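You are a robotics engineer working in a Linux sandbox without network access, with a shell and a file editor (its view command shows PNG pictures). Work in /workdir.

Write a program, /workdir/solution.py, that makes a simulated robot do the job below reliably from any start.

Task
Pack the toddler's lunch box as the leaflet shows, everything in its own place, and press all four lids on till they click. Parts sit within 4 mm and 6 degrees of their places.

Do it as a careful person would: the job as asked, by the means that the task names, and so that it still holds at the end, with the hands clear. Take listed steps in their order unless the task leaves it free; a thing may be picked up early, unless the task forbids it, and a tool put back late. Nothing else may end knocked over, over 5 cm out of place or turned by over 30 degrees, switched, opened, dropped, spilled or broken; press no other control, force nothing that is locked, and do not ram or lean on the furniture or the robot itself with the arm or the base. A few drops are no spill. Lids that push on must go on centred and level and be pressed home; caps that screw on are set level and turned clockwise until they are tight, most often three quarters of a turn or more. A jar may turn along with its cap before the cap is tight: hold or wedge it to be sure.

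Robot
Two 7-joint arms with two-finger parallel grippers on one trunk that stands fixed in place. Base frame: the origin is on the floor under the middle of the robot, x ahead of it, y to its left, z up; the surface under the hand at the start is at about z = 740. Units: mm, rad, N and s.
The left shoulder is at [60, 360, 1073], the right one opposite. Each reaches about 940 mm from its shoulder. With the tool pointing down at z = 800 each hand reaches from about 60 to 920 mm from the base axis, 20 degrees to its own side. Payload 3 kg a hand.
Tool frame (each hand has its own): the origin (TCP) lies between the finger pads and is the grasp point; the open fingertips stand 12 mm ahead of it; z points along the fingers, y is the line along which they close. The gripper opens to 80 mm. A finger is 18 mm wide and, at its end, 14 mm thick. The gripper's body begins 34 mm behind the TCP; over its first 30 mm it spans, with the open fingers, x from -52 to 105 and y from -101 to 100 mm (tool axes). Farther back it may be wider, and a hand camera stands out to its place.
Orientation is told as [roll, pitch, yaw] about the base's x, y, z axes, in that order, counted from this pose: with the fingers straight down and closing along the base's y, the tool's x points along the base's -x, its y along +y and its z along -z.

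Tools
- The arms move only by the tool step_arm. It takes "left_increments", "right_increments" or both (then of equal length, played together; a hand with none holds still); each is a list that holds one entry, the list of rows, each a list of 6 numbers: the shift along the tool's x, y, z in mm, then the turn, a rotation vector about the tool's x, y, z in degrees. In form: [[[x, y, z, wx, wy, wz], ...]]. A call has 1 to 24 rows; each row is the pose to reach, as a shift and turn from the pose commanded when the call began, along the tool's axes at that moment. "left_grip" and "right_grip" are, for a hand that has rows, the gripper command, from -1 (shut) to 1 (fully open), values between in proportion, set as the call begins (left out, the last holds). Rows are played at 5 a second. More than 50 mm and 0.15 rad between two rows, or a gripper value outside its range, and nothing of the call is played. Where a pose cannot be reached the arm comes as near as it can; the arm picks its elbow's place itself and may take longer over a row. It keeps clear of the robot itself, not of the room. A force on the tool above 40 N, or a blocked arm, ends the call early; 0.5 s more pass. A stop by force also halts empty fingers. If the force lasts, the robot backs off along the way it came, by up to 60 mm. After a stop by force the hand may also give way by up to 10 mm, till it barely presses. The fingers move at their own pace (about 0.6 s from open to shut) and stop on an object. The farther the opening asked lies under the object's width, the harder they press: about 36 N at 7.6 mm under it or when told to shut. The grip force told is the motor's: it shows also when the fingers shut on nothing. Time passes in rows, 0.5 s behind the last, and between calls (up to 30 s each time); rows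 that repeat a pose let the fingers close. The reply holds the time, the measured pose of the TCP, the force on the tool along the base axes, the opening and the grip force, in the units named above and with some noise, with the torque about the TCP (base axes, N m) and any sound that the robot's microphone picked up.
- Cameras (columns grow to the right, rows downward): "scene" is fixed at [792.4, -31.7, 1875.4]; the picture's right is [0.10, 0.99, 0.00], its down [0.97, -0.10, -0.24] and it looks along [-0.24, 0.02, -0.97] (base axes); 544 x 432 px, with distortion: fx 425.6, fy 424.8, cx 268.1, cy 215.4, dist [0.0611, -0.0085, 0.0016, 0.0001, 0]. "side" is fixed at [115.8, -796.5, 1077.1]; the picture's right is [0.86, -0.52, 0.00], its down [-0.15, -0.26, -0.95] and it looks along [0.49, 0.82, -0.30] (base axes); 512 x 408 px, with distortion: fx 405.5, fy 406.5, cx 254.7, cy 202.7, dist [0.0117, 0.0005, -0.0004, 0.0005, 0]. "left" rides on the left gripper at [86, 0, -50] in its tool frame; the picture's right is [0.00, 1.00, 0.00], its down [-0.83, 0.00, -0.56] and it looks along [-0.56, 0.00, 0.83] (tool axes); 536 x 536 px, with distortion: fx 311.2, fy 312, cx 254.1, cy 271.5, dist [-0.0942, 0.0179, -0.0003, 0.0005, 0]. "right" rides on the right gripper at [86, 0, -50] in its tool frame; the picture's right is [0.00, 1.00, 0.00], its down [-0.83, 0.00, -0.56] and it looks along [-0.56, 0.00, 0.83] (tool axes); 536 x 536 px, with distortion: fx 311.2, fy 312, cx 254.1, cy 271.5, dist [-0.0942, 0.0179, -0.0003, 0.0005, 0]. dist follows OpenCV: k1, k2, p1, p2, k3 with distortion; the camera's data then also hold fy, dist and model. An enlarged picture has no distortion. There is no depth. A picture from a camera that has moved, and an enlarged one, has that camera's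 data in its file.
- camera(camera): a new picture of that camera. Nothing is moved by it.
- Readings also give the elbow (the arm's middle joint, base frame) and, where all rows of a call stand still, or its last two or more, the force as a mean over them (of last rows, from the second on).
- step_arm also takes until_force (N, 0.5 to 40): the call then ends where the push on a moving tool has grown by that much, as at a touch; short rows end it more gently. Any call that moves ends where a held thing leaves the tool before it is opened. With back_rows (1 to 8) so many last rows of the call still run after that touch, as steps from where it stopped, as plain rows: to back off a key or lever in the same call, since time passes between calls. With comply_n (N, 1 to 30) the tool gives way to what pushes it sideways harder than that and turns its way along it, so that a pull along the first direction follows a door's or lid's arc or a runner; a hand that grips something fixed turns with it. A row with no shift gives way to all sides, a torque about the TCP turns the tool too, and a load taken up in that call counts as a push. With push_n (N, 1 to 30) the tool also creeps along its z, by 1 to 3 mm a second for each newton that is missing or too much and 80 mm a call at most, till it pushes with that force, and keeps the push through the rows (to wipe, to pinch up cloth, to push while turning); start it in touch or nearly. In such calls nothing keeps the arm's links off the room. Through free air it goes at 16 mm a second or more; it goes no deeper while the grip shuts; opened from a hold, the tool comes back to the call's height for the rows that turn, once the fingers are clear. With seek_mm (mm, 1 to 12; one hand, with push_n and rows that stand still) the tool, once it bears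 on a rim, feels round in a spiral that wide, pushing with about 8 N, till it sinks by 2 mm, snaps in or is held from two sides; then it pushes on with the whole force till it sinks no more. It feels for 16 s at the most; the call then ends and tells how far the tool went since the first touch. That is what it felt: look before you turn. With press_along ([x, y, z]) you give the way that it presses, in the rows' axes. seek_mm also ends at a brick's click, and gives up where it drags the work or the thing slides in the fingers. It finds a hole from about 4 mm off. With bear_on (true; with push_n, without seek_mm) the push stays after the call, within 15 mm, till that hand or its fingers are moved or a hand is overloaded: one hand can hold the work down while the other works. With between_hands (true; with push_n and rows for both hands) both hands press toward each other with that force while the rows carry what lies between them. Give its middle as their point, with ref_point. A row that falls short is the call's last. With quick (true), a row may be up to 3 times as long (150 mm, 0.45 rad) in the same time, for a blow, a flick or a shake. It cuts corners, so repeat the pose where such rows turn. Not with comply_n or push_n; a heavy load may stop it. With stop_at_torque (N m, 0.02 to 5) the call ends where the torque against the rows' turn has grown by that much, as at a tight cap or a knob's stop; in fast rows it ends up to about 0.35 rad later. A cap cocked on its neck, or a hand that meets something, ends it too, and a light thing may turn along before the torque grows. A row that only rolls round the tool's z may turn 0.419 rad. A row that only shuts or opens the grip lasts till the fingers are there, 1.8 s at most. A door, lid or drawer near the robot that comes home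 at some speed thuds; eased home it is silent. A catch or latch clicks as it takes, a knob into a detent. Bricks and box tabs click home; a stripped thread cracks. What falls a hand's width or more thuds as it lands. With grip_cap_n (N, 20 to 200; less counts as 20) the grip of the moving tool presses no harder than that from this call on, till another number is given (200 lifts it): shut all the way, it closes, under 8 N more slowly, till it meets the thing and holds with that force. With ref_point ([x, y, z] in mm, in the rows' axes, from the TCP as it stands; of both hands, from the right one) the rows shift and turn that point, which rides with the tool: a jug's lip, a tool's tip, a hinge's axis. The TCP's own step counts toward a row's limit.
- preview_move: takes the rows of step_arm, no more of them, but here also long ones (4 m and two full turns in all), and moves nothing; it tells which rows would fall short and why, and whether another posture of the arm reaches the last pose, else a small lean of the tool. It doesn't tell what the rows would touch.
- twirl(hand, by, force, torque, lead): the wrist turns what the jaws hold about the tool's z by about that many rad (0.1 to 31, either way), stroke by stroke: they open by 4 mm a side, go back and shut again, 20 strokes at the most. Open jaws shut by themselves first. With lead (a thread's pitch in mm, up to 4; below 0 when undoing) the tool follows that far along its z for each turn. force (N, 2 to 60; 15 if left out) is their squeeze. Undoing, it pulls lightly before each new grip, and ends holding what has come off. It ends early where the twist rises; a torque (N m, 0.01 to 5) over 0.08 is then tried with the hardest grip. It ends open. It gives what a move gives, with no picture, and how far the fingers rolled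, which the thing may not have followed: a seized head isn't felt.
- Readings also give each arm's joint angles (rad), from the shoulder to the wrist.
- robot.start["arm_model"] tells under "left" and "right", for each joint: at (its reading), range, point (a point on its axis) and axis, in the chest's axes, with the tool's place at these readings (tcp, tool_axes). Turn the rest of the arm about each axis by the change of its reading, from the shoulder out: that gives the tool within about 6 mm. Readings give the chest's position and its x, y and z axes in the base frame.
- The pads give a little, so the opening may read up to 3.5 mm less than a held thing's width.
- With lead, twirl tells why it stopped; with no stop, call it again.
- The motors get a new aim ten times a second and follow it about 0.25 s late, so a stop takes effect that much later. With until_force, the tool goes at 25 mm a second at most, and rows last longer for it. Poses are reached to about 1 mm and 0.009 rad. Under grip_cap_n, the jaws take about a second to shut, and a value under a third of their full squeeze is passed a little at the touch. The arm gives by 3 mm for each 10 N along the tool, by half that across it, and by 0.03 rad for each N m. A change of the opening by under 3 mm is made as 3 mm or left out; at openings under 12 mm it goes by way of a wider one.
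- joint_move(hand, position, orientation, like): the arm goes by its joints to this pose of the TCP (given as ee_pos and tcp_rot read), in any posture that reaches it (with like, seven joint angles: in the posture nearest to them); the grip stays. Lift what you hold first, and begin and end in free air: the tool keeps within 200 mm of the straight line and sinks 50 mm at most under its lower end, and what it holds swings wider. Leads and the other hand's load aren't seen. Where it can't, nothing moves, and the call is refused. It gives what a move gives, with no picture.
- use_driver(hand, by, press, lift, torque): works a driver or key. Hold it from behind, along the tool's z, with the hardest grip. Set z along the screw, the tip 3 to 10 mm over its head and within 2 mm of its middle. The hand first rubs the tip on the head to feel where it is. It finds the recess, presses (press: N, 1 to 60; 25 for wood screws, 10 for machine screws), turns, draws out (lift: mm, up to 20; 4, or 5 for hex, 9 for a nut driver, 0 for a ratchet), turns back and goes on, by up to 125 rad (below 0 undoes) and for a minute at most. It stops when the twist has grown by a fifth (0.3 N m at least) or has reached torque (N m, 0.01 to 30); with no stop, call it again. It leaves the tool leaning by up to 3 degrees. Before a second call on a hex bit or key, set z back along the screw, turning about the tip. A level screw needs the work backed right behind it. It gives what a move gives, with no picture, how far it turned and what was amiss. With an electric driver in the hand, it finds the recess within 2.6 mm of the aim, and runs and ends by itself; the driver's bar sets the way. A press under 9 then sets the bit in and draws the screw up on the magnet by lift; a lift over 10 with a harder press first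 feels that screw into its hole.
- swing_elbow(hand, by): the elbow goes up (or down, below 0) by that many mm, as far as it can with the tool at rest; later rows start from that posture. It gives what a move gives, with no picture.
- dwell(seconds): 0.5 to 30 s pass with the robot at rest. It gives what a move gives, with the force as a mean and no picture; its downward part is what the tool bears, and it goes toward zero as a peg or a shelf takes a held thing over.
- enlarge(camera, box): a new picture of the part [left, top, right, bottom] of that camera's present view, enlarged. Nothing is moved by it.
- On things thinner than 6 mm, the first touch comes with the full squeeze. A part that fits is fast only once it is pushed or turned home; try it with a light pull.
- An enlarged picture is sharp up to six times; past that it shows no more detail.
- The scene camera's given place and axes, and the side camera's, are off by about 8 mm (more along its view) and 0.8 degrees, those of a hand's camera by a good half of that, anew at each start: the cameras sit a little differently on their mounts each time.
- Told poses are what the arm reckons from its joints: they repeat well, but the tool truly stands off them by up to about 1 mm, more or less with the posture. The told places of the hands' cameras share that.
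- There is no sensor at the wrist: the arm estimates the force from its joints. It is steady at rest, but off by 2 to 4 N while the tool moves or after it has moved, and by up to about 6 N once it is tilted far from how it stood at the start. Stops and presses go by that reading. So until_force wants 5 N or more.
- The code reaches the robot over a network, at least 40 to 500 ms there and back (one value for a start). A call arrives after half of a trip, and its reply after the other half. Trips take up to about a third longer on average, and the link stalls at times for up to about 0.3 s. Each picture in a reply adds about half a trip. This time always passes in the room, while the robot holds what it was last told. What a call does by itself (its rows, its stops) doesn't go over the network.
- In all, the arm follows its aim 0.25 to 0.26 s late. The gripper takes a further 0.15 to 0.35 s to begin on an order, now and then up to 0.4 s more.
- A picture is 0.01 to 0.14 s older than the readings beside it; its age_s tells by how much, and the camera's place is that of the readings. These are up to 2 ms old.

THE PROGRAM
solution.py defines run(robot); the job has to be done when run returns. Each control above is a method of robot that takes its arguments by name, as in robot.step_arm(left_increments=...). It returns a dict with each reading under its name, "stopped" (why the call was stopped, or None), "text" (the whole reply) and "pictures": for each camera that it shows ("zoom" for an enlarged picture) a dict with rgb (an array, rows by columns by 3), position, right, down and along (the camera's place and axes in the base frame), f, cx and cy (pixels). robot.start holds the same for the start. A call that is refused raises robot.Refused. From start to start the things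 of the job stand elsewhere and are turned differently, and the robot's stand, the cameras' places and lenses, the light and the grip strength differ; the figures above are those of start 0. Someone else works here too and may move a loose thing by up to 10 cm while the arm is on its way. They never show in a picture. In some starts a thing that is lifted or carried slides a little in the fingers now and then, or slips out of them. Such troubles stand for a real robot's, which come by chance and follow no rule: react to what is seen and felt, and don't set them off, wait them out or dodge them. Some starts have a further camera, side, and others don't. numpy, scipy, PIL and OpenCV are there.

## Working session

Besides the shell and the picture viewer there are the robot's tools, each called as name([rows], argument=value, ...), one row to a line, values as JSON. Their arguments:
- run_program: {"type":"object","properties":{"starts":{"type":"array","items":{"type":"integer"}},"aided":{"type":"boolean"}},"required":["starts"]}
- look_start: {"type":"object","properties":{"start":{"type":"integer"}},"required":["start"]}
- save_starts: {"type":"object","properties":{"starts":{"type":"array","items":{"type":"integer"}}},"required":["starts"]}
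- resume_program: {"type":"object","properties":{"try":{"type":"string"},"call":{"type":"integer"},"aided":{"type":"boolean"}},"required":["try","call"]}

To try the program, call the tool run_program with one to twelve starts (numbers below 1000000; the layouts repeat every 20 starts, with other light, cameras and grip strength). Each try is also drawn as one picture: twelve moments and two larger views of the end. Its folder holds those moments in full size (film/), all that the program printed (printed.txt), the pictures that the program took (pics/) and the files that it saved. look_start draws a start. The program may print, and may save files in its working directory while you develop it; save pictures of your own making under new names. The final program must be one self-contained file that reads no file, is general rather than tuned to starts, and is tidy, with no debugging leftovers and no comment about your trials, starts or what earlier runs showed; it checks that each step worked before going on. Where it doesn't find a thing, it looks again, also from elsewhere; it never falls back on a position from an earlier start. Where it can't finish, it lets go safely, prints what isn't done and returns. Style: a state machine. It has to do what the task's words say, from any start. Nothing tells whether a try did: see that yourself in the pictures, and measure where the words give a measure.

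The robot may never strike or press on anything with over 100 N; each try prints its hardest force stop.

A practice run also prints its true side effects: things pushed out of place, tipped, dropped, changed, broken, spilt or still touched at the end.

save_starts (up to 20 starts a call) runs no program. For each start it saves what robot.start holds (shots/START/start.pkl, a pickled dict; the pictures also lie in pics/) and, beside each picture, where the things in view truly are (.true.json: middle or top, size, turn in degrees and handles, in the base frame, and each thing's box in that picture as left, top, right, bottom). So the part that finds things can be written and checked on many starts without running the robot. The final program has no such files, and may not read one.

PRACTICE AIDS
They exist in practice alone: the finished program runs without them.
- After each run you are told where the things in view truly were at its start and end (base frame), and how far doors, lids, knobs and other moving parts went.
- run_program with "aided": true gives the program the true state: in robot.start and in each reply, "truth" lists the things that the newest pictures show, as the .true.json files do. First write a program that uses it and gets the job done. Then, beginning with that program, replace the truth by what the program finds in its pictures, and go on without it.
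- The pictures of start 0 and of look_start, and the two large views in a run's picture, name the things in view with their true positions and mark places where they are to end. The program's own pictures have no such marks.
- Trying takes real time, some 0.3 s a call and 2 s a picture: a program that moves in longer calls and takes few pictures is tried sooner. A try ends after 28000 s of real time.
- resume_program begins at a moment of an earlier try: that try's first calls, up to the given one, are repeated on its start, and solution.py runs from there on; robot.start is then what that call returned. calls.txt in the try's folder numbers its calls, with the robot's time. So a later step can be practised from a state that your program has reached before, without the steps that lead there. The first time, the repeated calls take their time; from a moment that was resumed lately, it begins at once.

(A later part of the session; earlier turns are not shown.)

run_program(starts=[350,351,352,353,354,355,356,357,358,359], aided=true)

```text
start 350: the program ran to its end; ended at 602 s after 268 calls; force stops 0; side effects: none; picture: runs/075_start350/film.png
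truly, at the start (base frame, mm): lunch box middle [695.0, -100.0, 768.0], turned -90.0 degrees; long divider middle [845.0, 200.0, 764.0], turned -84.0 degrees; short divider middle [773.0, 193.0, 764.0], turned -84.0 degrees; short divider middle [809.0, 196.0, 764.0], turned -84.0 degrees; purple snack pot middle [559.0, -361.0, 759.0], turned -166.0 degrees; green snack pot middle [653.0, -383.0, 759.0], turned 29.0 degrees; orange snack pot middle [572.0, -456.0, 759.0], turned 105.0 degrees; sandwich square middle [873.0, 17.0, 751.0], turned 150.0 degrees; rice cake middle [622.0, 298.0, 758.0], turned 162.0 degrees; sandwich square middle [665.0, 416.0, 751.0], turned 3.0 degrees; rice cake middle [625.0, 125.0, 758.0], turned 107.0 degrees; mini muffin middle [865.0, 365.0, 760.0], turned -106.0 degrees; ice pack middle [871.0, -142.0, 763.0], turned -83.0 degrees; chunky spoon middle [541.0, -37.0, 748.0], turned 83.0 degrees; chunky fork middle [546.0, -176.0, 748.0], turned -96.0 degrees; snack pot lid middle [540.0, -274.0, 745.0], turned -88.0 degrees
truly, at the end (base frame, mm): lunch box middle [695.0, -100.0, 768.0], turned -90.0 degrees; long divider middle [677.0, -85.0, 762.0], turned -90.0 degrees; short divider middle [678.0, -120.0, 762.0], turned 0.0 degrees; short divider middle [752.0, 62.0, 742.0], turned -18.0 degrees; purple snack pot middle [559.0, -361.0, 759.0], turned -166.0 degrees; green snack pot middle [653.0, -383.0, 759.0], turned 29.0 degrees; orange snack pot middle [572.0, -456.0, 759.0], turned 105.0 degrees; sandwich square middle [873.0, 17.0, 751.0], turned 150.0 degrees; rice cake middle [622.0, 298.0, 758.0], turned 162.0 degrees; sandwich square middle [665.0, 416.0, 751.0], turned 3.0 degrees; rice cake middle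 [625.0, 125.0, 758.0], turned 107.0 degrees; mini muffin middle [865.0, 365.0, 760.0], turned -106.0 degrees; ice pack middle [871.0, -142.0, 763.0], turned -83.0 degrees; chunky spoon middle [541.0, -37.0, 748.0], turned 83.0 degrees; chunky fork middle [546.0, -176.0, 748.0], turned -96.0 degrees; snack pot lid middle [540.0, -274.0, 745.0], turned -88.0 degrees

start 351: the program ran to its end; ended at 690 s after 311 calls; force stops 0; side effects: divider on the floor; picture: runs/075_start351/film.png
truly, at the start (base frame, mm): lunch box middle [649.0, -92.0, 768.0], turned -90.0 degrees; long divider middle [827.0, 202.0, 764.0], turned -91.0 degrees; short divider middle [755.0, 203.0, 764.0], turned -91.0 degrees; short divider middle [791.0, 202.0, 764.0], turned -91.0 degrees; purple snack pot middle [546.0, -547.0, 759.0], turned 98.0 degrees; green snack pot middle [703.0, -273.0, 759.0], turned -24.0 degrees; orange snack pot middle [583.0, -262.0, 759.0], turned 112.0 degrees; sandwich square middle [484.0, 309.0, 757.0], turned -53.0 degrees; rice cake middle [492.0, 189.0, 756.0], turned -142.0 degrees; sandwich square middle [617.0, 384.0, 751.0], turned -129.0 degrees; rice cake middle [507.0, 108.0, 758.0], turned -90.0 degrees; mini muffin middle [648.0, 209.0, 770.0], turned -148.0 degrees; ice pack middle [821.0, -122.0, 763.0], turned -111.0 degrees; chunky spoon middle [481.0, -62.0, 748.0], turned 65.0 degrees; chunky fork middle [499.0, -217.0, 748.0], turned -95.0 degrees; snack pot lid middle [673.0, -444.0, 745.0], turned 169.0 degrees
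truly, at the end (base frame, mm): lunch box middle [654.0, -67.0, 768.0], turned -96.0 degrees; long divider middle [638.0, -51.0, 762.0], turned -95.0 degrees; short divider middle [-138.0, -440.0, 2.0], turned -57.0 degrees; short divider middle [634.0, -86.0, 762.0], turned -6.0 degrees; purple snack pot middle [546.0, -547.0, 759.0], turned 98.0 degrees; green snack pot middle [703.0, -273.0, 759.0], turned -24.0 degrees; orange snack pot middle [583.0, -262.0, 759.0], turned 112.0 degrees; sandwich square middle [484.0, 309.0, 757.0], turned -53.0 degrees; rice cake middle [492.0, 189.0, 756.0], turned -142.0 degrees; sandwich square middle [617.0, 384.0, 751.0], turned -129.0 degrees; rice cake middle [507.0, 108.0, 758.0], turned -90.0 degrees; mini muffin middle [648.0, 210.0, 770.0], turned -148.0 degrees; ice pack middle [821.0, -122.0, 763.0], turned -111.0 degrees; chunky spoon middle [478.0, -64.0, 748.0], turned 55.0 degrees; chunky fork middle [499.0, -217.0, 748.0], turned -95.0 degrees; snack pot lid middle [673.0, -444.0, 745.0], turned 169.0 degrees

start 352: the program ran to its end; ended at 622 s after 281 calls; force stops 0; side effects: none; picture: runs/075_start352/film.png
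truly, at the start (base frame, mm): lunch box middle [619.0, 64.0, 768.0], turned -88.0 degrees; long divider middle [747.0, 359.0, 764.0], turned -81.0 degrees; short divider middle [676.0, 348.0, 764.0], turned -81.0 degrees; short divider middle [711.0, 354.0, 764.0], turned -81.0 degrees; purple snack pot middle [668.0, -231.0, 759.0], turned 160.0 degrees; green snack pot middle [441.0, -222.0, 759.0], turned 115.0 degrees; orange snack pot middle [780.0, -98.0, 759.0], turned -44.0 degrees; sandwich square middle [428.0, 156.0, 751.0], turned 104.0 degrees; rice cake middle [415.0, 394.0, 748.0], turned -171.0 degrees; sandwich square middle [581.0, 488.0, 758.0], turned -39.0 degrees; rice cake middle [468.0, 309.0, 758.0], turned -48.0 degrees; mini muffin middle [792.0, 125.0, 760.0], turned -173.0 degrees; ice pack middle [735.0, 50.0, 763.0], turned -90.0 degrees; chunky spoon middle [453.0, 79.0, 748.0], turned -11.0 degrees; chunky fork middle [491.0, -11.0, 748.0], turned -91.0 degrees; snack pot lid middle [463.0, -111.0, 745.0], turned -90.0 degrees
truly, at the end (base frame, mm): lunch box middle [620.0, 63.0, 768.0], turned -88.0 degrees; long divider middle [602.0, 77.0, 762.0], turned -88.0 degrees; short divider middle [515.0, 24.0, 750.0], turned -91.0 degrees; short divider middle [603.0, 43.0, 762.0], turned 2.0 degrees; purple snack pot middle [668.0, -231.0, 759.0], turned 160.0 degrees; green snack pot middle [441.0, -222.0, 759.0], turned 115.0 degrees; orange snack pot middle [780.0, -98.0, 759.0], turned -44.0 degrees; sandwich square middle [428.0, 156.0, 751.0], turned 104.0 degrees; rice cake middle [415.0, 394.0, 748.0], turned -171.0 degrees; sandwich square middle [580.0, 489.0, 758.0], turned -39.0 degrees; rice cake middle [468.0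, 310.0, 758.0], turned -48.0 degrees; mini muffin middle [792.0, 125.0, 760.0], turned -173.0 degrees; ice pack middle [735.0, 50.0, 763.0], turned -90.0 degrees; chunky spoon middle [453.0, 79.0, 748.0], turned -11.0 degrees; chunky fork middle [490.0, -11.0, 748.0], turned -91.0 degrees; snack pot lid middle [463.0, -111.0, 745.0], turned -90.0 degrees

start 353: the program ran to its end; ended at 889 s after 398 calls; force stops 1, the hardest at 40 N; side effects: lunch fork on the floor; picture: runs/075_start353/film.png
truly, at the start (base frame, mm): lunch box middle [652.0, -42.0, 768.0], turned 96.0 degrees; long divider middle [796.0, 240.0, 764.0], turned -90.0 degrees; short divider middle [724.0, 240.0, 764.0], turned -90.0 degrees; short divider middle [760.0, 240.0, 764.0], turned -90.0 degrees; purple snack pot middle [649.0, -536.0, 759.0], turned -51.0 degrees; green snack pot middle [634.0, -435.0, 759.0], turned -86.0 degrees; orange snack pot middle [593.0, -220.0, 759.0], turned -71.0 degrees; sandwich square middle [464.0, 144.0, 751.0], turned 123.0 degrees; rice cake middle [474.0, 271.0, 748.0], turned -57.0 degrees; sandwich square middle [575.0, 365.0, 759.0], turned 22.0 degrees; rice cake middle [667.0, 467.0, 748.0], turned -82.0 degrees; mini muffin middle [866.0, 206.0, 760.0], turned 31.0 degrees; ice pack middle [851.0, 9.0, 763.0], turned 88.0 degrees; chunky spoon middle [495.0, -1.0, 748.0], turned -94.0 degrees; chunky fork middle [486.0, -129.0, 748.0], turned -146.0 degrees; snack pot lid middle [589.0, -320.0, 745.0], turned 0.0 degrees
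truly, at the end (base frame, mm): lunch box middle [526.0, -180.0, 768.0], turned 95.0 degrees; long divider middle [545.0, -192.0, 762.0], turned -85.0 degrees; short divider middle [518.0, -230.0, 746.0], turned 85.0 degrees; short divider middle [160.0, 75.0, 48.0], turned -70.0 degrees; purple snack pot middle [649.0, -536.0, 759.0], turned -51.0 degrees; green snack pot middle [634.0, -435.0, 759.0], turned -86.0 degrees; orange snack pot middle [569.0, -321.0, 759.0], turned 2.0 degrees; sandwich square middle [464.0, 144.0, 751.0], turned 123.0 degrees; rice cake middle [474.0, 271.0, 748.0], turned -57.0 degrees; sandwich square middle [575.0, 365.0, 759.0], turned 22.0 degrees; rice cake middle [667.0, 467.0, 748.0], turned -82.0 degrees; mini muffin middle [866.0, 206.0, 760.0], turned 31.0 degrees; ice pack middle [851.0, 9.0, 763.0], turned 88.0 degrees; chunky spoon middle [459.0, -2.0, 748.0], turned -118.0 degrees; chunky fork middle [158.0, -390.0, 8.0], turned -47.0 degrees; snack pot lid middle [600.0, -362.0, 745.0], turned 15.0 degrees

start 354: the program ran to its end; ended at 457 s after 192 calls; force stops 0; side effects: none; picture: runs/075_start354/film.png
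truly, at the start (base frame, mm): lunch box middle [695.0, 0.0, 768.0], turned -90.0 degrees; long divider middle [880.0, 234.0, 764.0], turned -95.0 degrees; short divider middle [808.0, 240.0, 764.0], turned -95.0 degrees; short divider middle [844.0, 237.0, 764.0], turned -95.0 degrees; purple snack pot middle [582.0, -520.0, 759.0], turned -142.0 degrees; green snack pot middle [680.0, -402.0, 759.0], turned 15.0 degrees; orange snack pot middle [880.0, -108.0, 759.0], turned -176.0 degrees; sandwich square middle [830.0, 442.0, 751.0], turned 31.0 degrees; rice cake middle [633.0, 194.0, 758.0], turned 57.0 degrees; sandwich square middle [585.0, 381.0, 761.0], turned -93.0 degrees; rice cake middle [535.0, 201.0, 753.0], turned 176.0 degrees; mini muffin middle [510.0, 295.0, 760.0], turned 73.0 degrees; ice pack middle [859.0, 40.0, 763.0], turned 27.0 degrees; chunky spoon middle [551.0, 87.0, 748.0], turned 90.0 degrees; chunky fork middle [567.0, -64.0, 748.0], turned -110.0 degrees; snack pot lid middle [590.0, -178.0, 745.0], turned -71.0 degrees
truly, at the end (base frame, mm): lunch box middle [694.0, 0.0, 768.0], turned -90.0 degrees; long divider middle [676.0, 14.0, 762.0], turned -90.0 degrees; short divider middle [676.0, 49.0, 762.0], turned 0.0 degrees; short divider middle [677.0, -20.0, 762.0], turned 0.0 degrees; purple snack pot middle [582.0, -520.0, 759.0], turned -142.0 degrees; green snack pot middle [680.0, -402.0, 759.0], turned 15.0 degrees; orange snack pot middle [880.0, -108.0, 759.0], turned -176.0 degrees; sandwich square middle [830.0, 442.0, 751.0], turned 31.0 degrees; rice cake middle [633.0, 194.0, 758.0], turned 57.0 degrees; sandwich square middle [585.0, 381.0, 761.0], turned -93.0 degrees; rice cake middle [535.0, 201.0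, 753.0], turned 176.0 degrees; mini muffin middle [510.0, 295.0, 760.0], turned 73.0 degrees; ice pack middle [859.0, 40.0, 763.0], turned 27.0 degrees; chunky spoon middle [551.0, 87.0, 748.0], turned 90.0 degrees; chunky fork middle [567.0, -64.0, 748.0], turned -110.0 degrees; snack pot lid middle [590.0, -178.0, 745.0], turned -71.0 degrees

start 355: the program ran to its end; ended at 596 s after 277 calls; force stops 0; side effects: divider on the floor; picture: runs/075_start355/film.png
truly, at the start (base frame, mm): lunch box middle [604.0, -123.0, 768.0], turned -88.0 degrees; long divider middle [801.0, 189.0, 764.0], turned -87.0 degrees; short divider middle [729.0, 185.0, 764.0], turned -87.0 degrees; short divider middle [765.0, 187.0, 764.0], turned -87.0 degrees; purple snack pot middle [531.0, -322.0, 759.0], turned 168.0 degrees; green snack pot middle [546.0, -445.0, 759.0], turned -158.0 degrees; orange snack pot middle [761.0, -137.0, 759.0], turned 88.0 degrees; sandwich square middle [476.0, 130.0, 761.0], turned -161.0 degrees; rice cake middle [578.0, 52.0, 748.0], turned 176.0 degrees; sandwich square middle [583.0, 372.0, 757.0], turned 179.0 degrees; rice cake middle [534.0, 246.0, 758.0], turned 132.0 degrees; mini muffin middle [425.0, 211.0, 760.0], turned 167.0 degrees; ice pack middle [753.0, 11.0, 763.0], turned 78.0 degrees; chunky spoon middle [444.0, -16.0, 748.0], turned 125.0 degrees; chunky fork middle [440.0, -172.0, 748.0], turned 65.0 degrees; snack pot lid middle [448.0, -303.0, 745.0], turned -91.0 degrees
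truly, at the end (base frame, mm): lunch box middle [478.0, 57.0, 794.0], turned -1.0 degrees; long divider middle [462.0, 40.0, 786.0], turned 0.0 degrees; short divider middle [583.0, 278.0, 2.0], turned -145.0 degrees; short divider middle [584.0, -62.0, 742.0], turned -170.0 degrees; purple snack pot middle [531.0, -322.0, 759.0], turned 168.0 degrees; green snack pot middle [546.0, -445.0, 759.0], turned -158.0 degrees; orange snack pot middle [761.0, -137.0, 759.0], turned 88.0 degrees; sandwich square middle [476.0, 132.0, 761.0], turned -161.0 degrees; rice cake middle [578.0, 52.0, 748.0], turned 176.0 degrees; sandwich square middle [583.0, 373.0, 757.0], turned 180.0 degrees; rice cake middle [534.0, 246.0, 758.0], turned 132.0 degrees; mini muffin middle [425.0, 211.0, 760.0], turned 167.0 degrees; ice pack middle [753.0, 11.0, 763.0], turned 78.0 degrees; chunky spoon middle [444.0, -16.0, 748.0], turned 125.0 degrees; chunky fork middle [440.0, -172.0, 748.0], turned 65.0 degrees; snack pot lid middle [448.0, -303.0, 745.0], turned -91.0 degrees

start 356: the program ran to its end; ended at 593 s after 279 calls; force stops 0; side effects: none; picture: runs/075_start356/film.png
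truly, at the start (base frame, mm): lunch box middle [645.0, 6.0, 768.0], turned -88.0 degrees; long divider middle [786.0, 261.0, 764.0], turned -96.0 degrees; short divider middle [715.0, 269.0, 764.0], turned -96.0 degrees; short divider middle [750.0, 265.0, 764.0], turned -96.0 degrees; purple snack pot middle [596.0, -305.0, 759.0], turned -102.0 degrees; green snack pot middle [580.0, -506.0, 759.0], turned 153.0 degrees; orange snack pot middle [589.0, -166.0, 759.0], turned 63.0 degrees; sandwich square middle [637.0, 284.0, 761.0], turned 116.0 degrees; rice cake middle [540.0, 310.0, 758.0], turned -12.0 degrees; sandwich square middle [581.0, 397.0, 761.0], turned -88.0 degrees; rice cake middle [437.0, 282.0, 748.0], turned -52.0 degrees; mini muffin middle [529.0, 202.0, 770.0], turned 17.0 degrees; ice pack middle [785.0, -6.0, 763.0], turned -92.0 degrees; chunky spoon middle [487.0, 116.0, 748.0], turned -167.0 degrees; chunky fork middle [488.0, 21.0, 748.0], turned 122.0 degrees; snack pot lid middle [483.0, -106.0, 745.0], turned -97.0 degrees
truly, at the end (base frame, mm): lunch box middle [646.0, 7.0, 768.0], turned -88.0 degrees; long divider middle [627.0, 21.0, 762.0], turned 92.0 degrees; short divider middle [782.0, 123.0, 742.0], turned -45.0 degrees; short divider middle [629.0, -14.0, 762.0], turned 2.0 degrees; purple snack pot middle [596.0, -305.0, 759.0], turned -102.0 degrees; green snack pot middle [580.0, -506.0, 759.0], turned 153.0 degrees; orange snack pot middle [589.0, -166.0, 759.0], turned 63.0 degrees; sandwich square middle [637.0, 285.0, 761.0], turned 116.0 degrees; rice cake middle [540.0, 310.0, 758.0], turned -12.0 degrees; sandwich square middle [581.0, 397.0, 761.0], turned -88.0 degrees; rice cake middle [437.0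, 282.0, 748.0], turned -52.0 degrees; mini muffin middle [529.0, 202.0, 770.0], turned 17.0 degrees; ice pack middle [785.0, -7.0, 763.0], turned -92.0 degrees; chunky spoon middle [487.0, 116.0, 748.0], turned -167.0 degrees; chunky fork middle [488.0, 21.0, 748.0], turned 122.0 degrees; snack pot lid middle [483.0, -106.0, 745.0], turned -97.0 degrees

start 357: the program ran to its end; ended at 649 s after 263 calls; force stops 0; side effects: none; picture: runs/075_start357/film.png
truly, at the start (base frame, mm): lunch box middle [595.0, -50.0, 768.0], turned -90.0 degrees; long divider middle [754.0, 266.0, 764.0], turned -82.0 degrees; short divider middle [683.0, 256.0, 764.0], turned -82.0 degrees; short divider middle [718.0, 261.0, 764.0], turned -82.0 degrees; purple snack pot middle [535.0, -345.0, 759.0], turned -110.0 degrees; green snack pot middle [526.0, -443.0, 759.0], turned 45.0 degrees; orange snack pot middle [549.0, -248.0, 759.0], turned -76.0 degrees; sandwich square middle [743.0, 425.0, 751.0], turned 68.0 degrees; rice cake middle [476.0, 238.0, 758.0], turned -70.0 degrees; sandwich square middle [476.0, 405.0, 758.0], turned -15.0 degrees; rice cake middle [459.0, 141.0, 754.0], turned 1.0 degrees; mini muffin middle [583.0, 155.0, 770.0], turned 105.0 degrees; ice pack middle [761.0, 80.0, 763.0], turned -149.0 degrees; chunky spoon middle [436.0, 28.0, 748.0], turned -100.0 degrees; chunky fork middle [437.0, -72.0, 748.0], turned 172.0 degrees; snack pot lid middle [450.0, -185.0, 745.0], turned -68.0 degrees
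truly, at the end (base frame, mm): lunch box middle [596.0, -52.0, 768.0], turned -90.0 degrees; long divider middle [578.0, -38.0, 762.0], turned -90.0 degrees; short divider middle [640.0, 134.0, 749.0], turned -69.0 degrees; short divider middle [578.0, -73.0, 762.0], turned 0.0 degrees; purple snack pot middle [535.0, -345.0, 759.0], turned -110.0 degrees; green snack pot middle [526.0, -443.0, 759.0], turned 45.0 degrees; orange snack pot middle [549.0, -248.0, 759.0], turned -76.0 degrees; sandwich square middle [743.0, 425.0, 751.0], turned 68.0 degrees; rice cake middle [476.0, 238.0, 758.0], turned -70.0 degrees; sandwich square middle [476.0, 405.0, 758.0], turned -15.0 degrees; rice cake middle [459.0, 141.0, 754.0], turned 1.0 degrees; mini muffin middle [583.0, 155.0, 770.0], turned 105.0 degrees; ice pack middle [761.0, 80.0, 763.0], turned -149.0 degrees; chunky spoon middle [436.0, 28.0, 748.0], turned -100.0 degrees; chunky fork middle [437.0, -72.0, 748.0], turned 172.0 degrees; snack pot lid middle [450.0, -185.0, 745.0], turned -68.0 degrees

start 358: the program ran to its end; ended at 517 s after 251 calls; force stops 0; side effects: none; picture: runs/075_start358/film.png
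truly, at the start (base frame, mm): lunch box middle [685.0, -11.0, 768.0], turned -87.0 degrees; long divider middle [850.0, 298.0, 764.0], turned -91.0 degrees; short divider middle [778.0, 299.0, 764.0], turned -91.0 degrees; short divider middle [814.0, 298.0, 764.0], turned -91.0 degrees; purple snack pot middle [724.0, -193.0, 759.0], turned 63.0 degrees; green snack pot middle [613.0, -459.0, 759.0], turned 19.0 degrees; orange snack pot middle [839.0, -191.0, 759.0], turned 159.0 degrees; sandwich square middle [568.0, 495.0, 751.0], turned 117.0 degrees; rice cake middle [675.0, 229.0, 758.0], turned 162.0 degrees; sandwich square middle [799.0, 501.0, 751.0], turned 124.0 degrees; rice cake middle [708.0, 349.0, 758.0], turned 134.0 degrees; mini muffin middle [938.0, 281.0, 760.0], turned 136.0 degrees; ice pack middle [847.0, 121.0, 763.0], turned -111.0 degrees; chunky spoon middle [556.0, 79.0, 748.0], turned -80.0 degrees; chunky fork middle [532.0, -67.0, 748.0], turned -65.0 degrees; snack pot lid middle [696.0, -283.0, 745.0], turned -84.0 degrees
truly, at the end (base frame, mm): lunch box middle [685.0, -11.0, 768.0], turned -87.0 degrees; long divider middle [666.0, 2.0, 762.0], turned -87.0 degrees; short divider middle [707.0, 157.0, 752.0], turned -27.0 degrees; short divider middle [669.0, -33.0, 762.0], turned 3.0 degrees; purple snack pot middle [724.0, -193.0, 759.0], turned 63.0 degrees; green snack pot middle [613.0, -459.0, 759.0], turned 19.0 degrees; orange snack pot middle [839.0, -191.0, 759.0], turned 159.0 degrees; sandwich square middle [568.0, 495.0, 751.0], turned 117.0 degrees; rice cake middle [675.0, 229.0, 758.0], turned 162.0 degrees; sandwich square middle [799.0, 501.0, 751.0], turned 124.0 degrees; rice cake middle [708.0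, 349.0, 758.0], turned 134.0 degrees; mini muffin middle [938.0, 281.0, 760.0], turned 136.0 degrees; ice pack middle [847.0, 121.0, 763.0], turned -111.0 degrees; chunky spoon middle [556.0, 79.0, 748.0], turned -80.0 degrees; chunky fork middle [532.0, -67.0, 748.0], turned -65.0 degrees; snack pot lid middle [696.0, -283.0, 745.0], turned -84.0 degrees

start 359: the program ran to its end; ended at 650 s after 313 calls; force stops 0; side effects: none; picture: runs/075_start359/film.png
truly, at the start (base frame, mm): lunch box middle [595.0, -150.0, 768.0], turned -90.0 degrees; long divider middle [746.0, 140.0, 764.0], turned -90.0 degrees; short divider middle [674.0, 140.0, 764.0], turned -90.0 degrees; short divider middle [710.0, 140.0, 764.0], turned -90.0 degrees; purple snack pot middle [579.0, -541.0, 759.0], turned 129.0 degrees; green snack pot middle [466.0, -569.0, 759.0], turned -62.0 degrees; orange snack pot middle [526.0, -330.0, 759.0], turned -22.0 degrees; sandwich square middle [521.0, 23.0, 761.0], turned -177.0 degrees; rice cake middle [510.0, 319.0, 748.0], turned 31.0 degrees; sandwich square middle [630.0, 294.0, 756.0], turned 28.0 degrees; rice cake middle [395.0, 101.0, 748.0], turned 62.0 degrees; mini muffin middle [854.0, 239.0, 760.0], turned -93.0 degrees; ice pack middle [735.0, -111.0, 763.0], turned -105.0 degrees; chunky spoon middle [441.0, -66.0, 748.0], turned 63.0 degrees; chunky fork middle [434.0, -210.0, 748.0], turned 2.0 degrees; snack pot lid middle [432.0, -322.0, 745.0], turned 28.0 degrees
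truly, at the end (base frame, mm): lunch box middle [595.0, -148.0, 768.0], turned -90.0 degrees; long divider middle [577.0, -133.0, 762.0], turned -90.0 degrees; short divider middle [542.0, 180.0, 768.0], turned -180.0 degrees; short divider middle [578.0, -168.0, 762.0], turned 180.0 degrees; purple snack pot middle [579.0, -541.0, 759.0], turned 129.0 degrees; green snack pot middle [466.0, -569.0, 759.0], turned -62.0 degrees; orange snack pot middle [526.0, -330.0, 759.0], turned -22.0 degrees; sandwich square middle [521.0, 23.0, 761.0], turned -177.0 degrees; rice cake middle [510.0, 319.0, 748.0], turned 31.0 degrees; sandwich square middle [630.0, 294.0, 756.0], turned 28.0 degrees; rice cake middle [395.0, 101.0, 748.0], turned 62.0 degrees; mini muffin middle [854.0, 239.0, 760.0], turned -93.0 degrees; ice pack middle [735.0, -111.0, 763.0], turned -105.0 degrees; chunky spoon middle [441.0, -66.0, 748.0], turned 63.0 degrees; chunky fork middle [434.0, -210.0, 748.0], turned 2.0 degrees; snack pot lid middle [432.0, -322.0, 745.0], turned 28.0 degrees
```

```bash
cd /workdir; python rep.py 075 | grep -v "NUDGE\|off\[" | cut -c1-250 | sed 's/array//g; s/np.False_/F/g'
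```

```text
== 075_start350 ['END #268 t602 cpu62']
  long divider: emulated drop 0.81 at [688.1 -50.1 864.9]
  SEEK [(([716.5, -46.5, 793.3]), 's0.73', True, 'err[-1.5 -0.5  0.3] y-0.5 t19/19')] find
  short divider: emulated drop 0.97 at [ 659.2 -120.5  857.3]
  SEEK [(([808.5, 195.8, 764.2]), 's0.93', False, 'err[ 1.5 -0.2  0.2] y-0.1 t0/0'), (([ 676.1, -115.9,  789.4]), 's0.97', True, 'err[-0.9 -0.9 -1.6] y-0.3 t10/
  short divider: emulated drop 0.48 at [719.3  61.3 857.8]
  SEEK [(([751.4,  61.7, 741.7]), 's0.96', F, 'err[-0.6 -0.3 -0.3] y0.1 t90/90'), (([ 675.1, -120.4,  762. ]), 's0.97', True, 'err[-2.9 -0.4 -0. ] y0.6 
  short divider: there is none that a hand can take
  Not done: short divider
== 075_start351 ['END #311 t690 cpu58']
  long divider: emulated drop 0.60 at [692.5   9.9 861. ]
  SEEK [(([740.1,  80.4, 758.1]), 's0.84', F, 'err[1.1 0.4 0.1] y0.6 t0/0')] find
  short divider: emulated drop 0.74 at [636.1 -57.4 857.8]
  SEEK [(([792.2, 203.1, 764.1]), 's0.94', False, 'err[1.2 1.1 0.1] y-0.4 t0/0'), (([695.7,   9.4, 797.6]), 's0.97', True, 'err[ 0.7  1.4 -0.4] y0.3 t90/90')] f
  short divider: via [460.   0. 960.] 
  short divider: #140 l [583.3 -39.  874.1] F[ 2.2  0.7 -1.2] w15.4/0.1  ['heard: thud, thud, thud']
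  short divider: emulated drop 0.74 at [583.8 -38.6 874.1]
  SEEK [(([633.9, -96.4, 777.6]), 's0.46', True, 'err[ 0.9 16.6 15.6] y-0.8 t88/0'), (([ 634.7, -112.3,  762. ]), 's0.94', True, 'err[ 1.7  0.7 -0. ] y-0.3 t0/0
  short divider: via [ 460.    0. 1020.] 
  short divider: the jaws did not get hold of it
  short divider: via [460.   0. 960.] 
  short divider: via [ 460.    0. 1020.] 
  short divider: the jaws did not get hold of it
  short divider: via [460.   0. 960.] 
  Not done: short divider
== 075_start352 ['END #281 t622 cpu81']
  long divider: emulated drop 0.92 at [601.5  77.3 861.4]
  SEEK [(([623.2, 111.5, 792.1]), 's0.71', True, 'err[-0.8  0.5  0.1] y0.1 t18/18')] find
  short divider: emulated drop 0.52 at [616.3 164.6 858.1]
  SEEK [(([711.4, 354.1, 764.1]), 's0.78', False, 'err[2.4 1.1 0.1] y0.3 t0/0'), (([639.3, 243.4, 749.1]), 's0.95', F, 'err[-0.7  1.4 -0.9] y-6.4 t87/90
  short divider: via [460.   0. 960.] 
  short divider: emulated drop 0.62 at [527.7  72.4 897.3]
  SEEK [(([515.4,  24.1, 750.1]), 's0.99', True, 'err[0.4 0.1 0.1] y0.0 t63/62'), (([602.7,  42.6, 762. ]), 's0.78', True, 'err[-0.3 -0.4 -0. ] y-0.3 t0/0')] fi
  short divider: there is none that a hand can take
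  Not done: short divider
== 075_start353 ['END #398 t889 cpu116']
  long divider: emulated drop 0.73 at [689.9 -11.4 861.5]
  SEEK [(([670.4,  -6. , 774.5]), 's0.90', True, 'err[ 0.4 -1.   0.5] y17.0 t98/97')] find
  long divider: via [ 486.9 -248.   772.6] PINCH
  long divider: it has been laid aside
  SEEK [(([ 482.7, -241.6,  741.9]), 's0.95', F, 'err[-0.3 -0.6 -0.1] y-0.3 t90/90')] find
  long divider: via [ 460.    0. 1020.] 
  short divider: emulated drop 1.00 at [649.8 -23.3 857.1]
  SEEK [(([760.3, 239.6, 764. ]), 's0.94', False, 'err[ 0.3 -0.4  0. ] y0.2 t0/0'), (([659.4, -12.1, 782.5]), 's0.98', True, 'err[ 0.4 -1.1  0.5] y3.1 t93/91')]
  short divider: #146 l [665.7 -27.4 832.2] F[1.  0.9 5.2] w1.5/4.3 row 5 (left hand): the force on the tool passed its limit at 40  
  short divider: the left hand was stopped on its way: stopped in row 5 (left hand): the force on the tool passed its limit at 40 N 
  short divider: it stands too high
  SEEK [(([659.4, -12.1, 782.5]), 's0.98', True, 'err[-1.6 -1.1  0.5] y3.1 t93/90'), (([668.5, -41.2, 785.5]), 's0.78', True, 'err[ 0.5 -1.2  0.5] y4.5 t101/98'
  short divider: via [ 487.3 -247.7  759.1] PINCH
  short divider: it has been laid aside
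  SEEK [(([659.4, -12.1, 782.5]), 's0.98', True, 'err[-1.6 -2.1  0.5] y3.1 t93/90'), (([ 500.1, -259.9,  741.8]), 's0.98', F, 'err[-0.9 -0.9 -0.2] y0.0 
  short divider: via [460.   0. 960.] 
== 075_start354 ['END #192 t457 cpu51']
  long divider: emulated drop 0.97 at [676.4  70.4 872. ]
  SEEK [(([702.9,  28.2, 788.1]), 's0.69', True, 'err[-1.1  1.2 -0.9] y0.1 t16/16')] find
  short divider: emulated drop 0.47 at [725.6 104.4 857.3]
  SEEK [(([842.5, 237.1, 764.1]), 's0.94', False, 'err[-1.5  1.1  0.1] y0.3 t0/0'), (([740.2, 185.4, 746.3]), 's0.96', True, 'err[-1.8  0.4 -0.7] y-0.6 t75/75')
  short divider: there is none that a hand can take
  short divider: via [460.   0. 960.] 
  short divider: emulated drop 0.89 at [633.3  48.5 866.6]
  SEEK [(([628.8,  27.5, 793.7]), 's0.98', True, 'err[-0.2 -0.5 -0.3] y-10.9 t98/99'), (([675.9, -20.2, 762. ]), 's0.94', True, 'err[-2.1 -0.2 -0. ] y0.1 t0/0')
  short divider: via [ 460.    0. 1020.] 
== 075_start355 ['END #277 t596 cpu75']
  long divider: emulated drop 0.48 at [683.2  26.1 861.9]
  SEEK [(([724.1,  79.4, 768.9]), 's0.79', True, 'err[ 0.1 -0.6  0.9] y0.1 t6/6')] find
  short divider: emulated drop 0.74 at [626.9 -89.3 857.9]
  SEEK [(([766.1, 185.8, 764.1]), 's0.91', False, 'err[ 1.1 -1.2  0.1] y-0.2 t0/0'), (([644.6, -43.2, 776.6]), 's0.95', True, 'err[ 0.6 -1.2  0.6] y22.7 t81/81'
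  short divider: via [460.   0. 960.] 
  short divider: the jaws did not get hold of it
  short divider: it no longer lies as it did
  SEEK [(([644.1, -50.8, 775.7]), 's0.93', True, 'err[-0.9  0.2 -0.3] y23.2 t82/82'), (([ 588.3, -151.7,  762. ]), 's0.91', True, 'err[ 0.3  1.3 -0. ] y0.4 t0/0
  short divider: via [460.   0. 960.] 
  short divider: #156 r [462.  -54.6 984.4] F[ 0.8 -0.3 -1. ] w28.6/0.0 row 24 (right hand): the held thing left the tool; the commanded ['heard: thud']
  short divider: the right hand was stopped on its way: stopped in row 24 (right hand): the held thing left the tool; the commanded 
  SEEK [(([ 589.7, -148.2,  779.3]), 's0.72', True, 'err[ 3.7 10.8 17.3] y0.4 t3/0'), (([ 588.3, -151.7,  762. ]), 's0.91', True, 'err[ 2.3  7.3 -0. ] y1.4 t0/0
  short divider: it is no longer where it was
  SEEK [(([ 586.4, -174. ,  775.1]), 's0.45', True, 'err[  0.4 -15.   13.1] y0.6 t70/0'), (([ 586.3, -158.5,  762. ]), 's0.91', True, 'err[ 0.3  0.5 -0. ] y0.2 
  short divider: via [460.   0. 960.] 
  short divider: the jaws did not get hold of it
== 075_start356 ['END #279 t593 cpu71']
  long divider: emulated drop 0.50 at [690.4 117.3 861.5]
  SEEK [(([718.2, 194.8, 788.4]), 's0.92', True, 'err[-0.8 -0.2  0.4] y10.1 t69/69')] find
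  long divider: via [ 460.    0. 1020.] 
  short divider: emulated drop 0.67 at [632.2  53.5 857.4]
  SEEK [(([749.9, 264.9, 764.1]), 's0.95', False, 'err[ 3.9 -1.1  0.1] y-0.3 t0/0'), (([660.3, 196.6, 751.9]), 's0.97', True, 'err[-0.7  0.6 -0.1] y-0.1 t88/90'
  short divider: via [792.7 132.7 766.5] PINCH
  short divider: via [792.7 132.7 770.7] PINCH
  short divider: it has been laid aside
  SEEK [(([781.4, 122.5, 741.7]), 's0.93', F, 'err[-0.6 -0.5 -0.3] y-0.4 t90/90'), (([627.9, -14.1, 762. ]), 's0.95', True, 'err[-1.1 -0.1 -0. ] y-0.0 t
  short divider: there is none that a hand can take
  Not done: short divider
== 075_start357 ['END #263 t649 cpu68']
  long divider: emulated drop 0.63 at [624.   45.3 861.5]
  SEEK [(([675.2, 146.9, 770.2]), 's0.93', True, 'err[-0.8 -0.1 -0.8] y-17.1 t104/105')] find
  long divider: via [ 460.    0. 1020.] 
  short divider: emulated drop 0.47 at [612.2  85.3 857.6]
  SEEK [(([718. , 260.6, 764.2]), 's0.90', False, 'err[ 0.  -0.4  0.2] y-0.2 t0/0'), (([638.9, 133.9, 749.2]), 's0.83', F, 'err[-1.1 -0.1  0.2] y-5.6 t9
  short divider: there is none that a hand can take
  Not done: short divider
== 075_start358 ['END #251 t517 cpu62']
  long divider: emulated drop 0.85 at [665.5   2.4 860.8]
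  SEEK [(([703.3,  29.4, 790.5]), 's0.77', True, 'err[ 0.3 -0.6 -0.5] y0.3 t18/18')] find
  short divider: emulated drop 0.53 at [701.9 108.3 857.3]
  SEEK [(([814.5, 297.7, 764.1]), 's0.94', False, 'err[ 0.5 -0.3  0.1] y-0.3 t0/0'), (([706.7, 155.7, 751.8]), 's0.71', F, 'err[-0.3 -1.3 -0.2] y-6.6 t1
  short divider: there is none that a hand can take
  short divider: it is no longer where it was
  SEEK [(([706.8, 155.4, 751.5]), 's0.74', F, 'err[-0.2 -1.6 -0.5] y-6.4 t102/102'), (([667.9, -33.4, 762. ]), 's0.94', True, 'err[-1.1 -0.4 -0. ] y-0.4
  short divider: there is none that a hand can take
  Not done: short divider
== 075_start359 ['END #313 t650 cpu58']
  missing {'muffin': 1}
  long divider: emulated drop 0.79 at [ 589.4 -114.9  861.3]
  SEEK [(([ 605.2, -105.6,  773.7]), 's0.84', True, 'err[ 1.2  1.4 -0.3] y12.6 t80/81')] find
  long divider: via [ 460.    0. 1020.] 
  short divider: emulated drop 0.87 at [ 559.2 -170.2  857.8]
  SEEK [(([711.1, 141.3, 764.1]), 's0.92', False, 'err[2.1 1.3 0.1] y0.2 t0/0'), (([ 608.6, -130.9,  779.9]), 's0.98', True, 'err[ 0.6  0.1 -0.1] y-2.3 t91/91')
  short divider: it stands too high
  SEEK [(([ 608.6, -130.9,  779.9]), 's0.98', True, 'err[ 4.6 -2.9 -1.1] y0.7 t91/91')] find
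  short divider: via [ 460.    0. 1020.] 
  short divider: it does not go down into its place
  Not done: short divider, short divider
```

```bash
cd /workdir; ls; wc -l src/*; cat build.sh; cat hk_div2.txt
```

```text
a.png
a1.py
a2.py
a3.py
a4.py
a5.py
a6.py
a7.py
a8.py
awry.pkl
b.png
b1.py
b2.py
b3.py
b4.py
b5.py
b6.py
b7.py
bak
board.png
build.sh
c.png
c1.py
c2.py
c3.py
case_162.pkl
case_167.pkl
col.py
collect.py
cover.png
cut.pkl
cut2.pkl
data.py
dbg.py
dbg.txt
devlib.py
divcases.pkl
e1.py
e10.py
e11.py
e12.py
e13.py
e2.py
e3.py
e4.py
e5.py
e6.py
e7.py
e8.py
e9.py
ed.py
ed1.py
ev.py
ev2.py
ev3.py
ev4.py
geo.py
gs.py
hk1.txt
hk2.txt
hk3.txt
hk_any.txt
hk_box.txt
hk_div.txt
hk_div2.txt
hk_food.txt
hk_seek.txt
hk_slide.txt
hk_stag.txt
hook.txt
hook_dent.txt
inhand.pkl
lay.pkl
lay20.pkl
leaf.png
leaf.py
leafref.png
lg.py
m.py
mc1.pkl
mc2.pkl
meas.py
meas2.py
mo.py
mp.py
off.py
p1.py
p2.py
p3.py
p4.py
p5.py
p6.py
pc.py
pics
q1.py
q2.py
q3.py
q4.py
rep.py
runs
sh.py
shots
shp.py
shp2.py
solution.py
src
st.py
start0
t1.py
t10.py
t2.py
t3.py
t4.py
t5.py
t6.py
t7.py
t8.py
t9.py
tr.py
u1.py
u2.py
u3.py
u4.py
u5.py
u6.py
u7.py
u8.py
u9.py
v1.py
v2.py
v3.py
v4.py
v5.py
v6.py
v7.py
v8.py
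v9.py
vt.py
w1.py
w10.py
w11.py
w12.py
w2.py
w3.py
w4.py
w5.py
w6.py
w7.py
w8.py
w9.py
world20.pkl
world21.pkl
world22.pkl
world23.pkl
world24.pkl
world25.pkl
world26.pkl
world27.pkl
world28.pkl
world29.pkl
world31.pkl
world34.pkl
world38.pkl
x1.py
x2.py
x2_0.txt
x2_1.txt
x3.py
x4.py
x5.py
x6.py
x6a.txt
x6b.txt
x7.py
y1.py
y2.py
y3.py
y4.py
y5.py
y6.py
y6a.txt
y6b.txt
y7.py
z1.py
z2.py
z3.py
z4.pkl
z4.py
z5.py
z6.py
z7.py
   252 src/a_core.py
   161 src/b_shapes.py
   387 src/c_vision.py
   161 src/d_search.py
   524 src/e_plan.py
   249 src/f_bench.py
   538 src/g_packer.py
  2272 total
#!/bin/bash
# build.sh [final | resume RUNDIR CALL]
cd /workdir
cat src/*.py > solution.py
if [ "$1" != final ]; then
  if [ "$1" = resume ]; then python -c "
import pickle;z=pickle.load(open('runs/$2/log.pkl','rb'))['snaps'];print('RESUME=(%r,%d)'%(pickle.dumps(z[$3]).hex(),$3))" >> solution.py; fi
  cat dbg.py >> solution.py
fi
python -c "import runpy;runpy.run_path('solution.py')" && wc -l solution.py
ONLY=3
PRE='''
import random
rnd=random.Random(int(P.robot.start['left_ee_pos'][0]*10))
_carry=Packer.carry; done=[]
DROP={1:(0.45,1.05),2:(0.45,1.05),3:(0.45,1.05)}
def carry(s):
    n=len(s.todo)
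    if n in DROP and n not in done and s.plan.spot is None:
        done.append(n); a=s.arm; frac=min(rnd.uniform(*DROP[n]),1)
        b.rise(a,s.load)
        corners=route(a, shifted(s.plan.place.tool,UP*12), a.opening, s.load, Terrain(b.things,RIM))
        fr=[f for p,q in zip([a.pose]+corners[:-2],corners[:-1]) for f in a.line(p,q,12)]; k=max(int(frac*len(fr))-6,0)
        a.move(*fr[:k+1:3]); w=a.opening; a.move(fr[min(k+8,len(fr)-1)],opening=w+12,step=30); a.grip(s.plan.hold.squeeze)
        raise Fault('emulated drop %.2f at %s'%(frac,a.pose[:3,3]))
    return _carry(s)
Packer.carry=carry
'''
```

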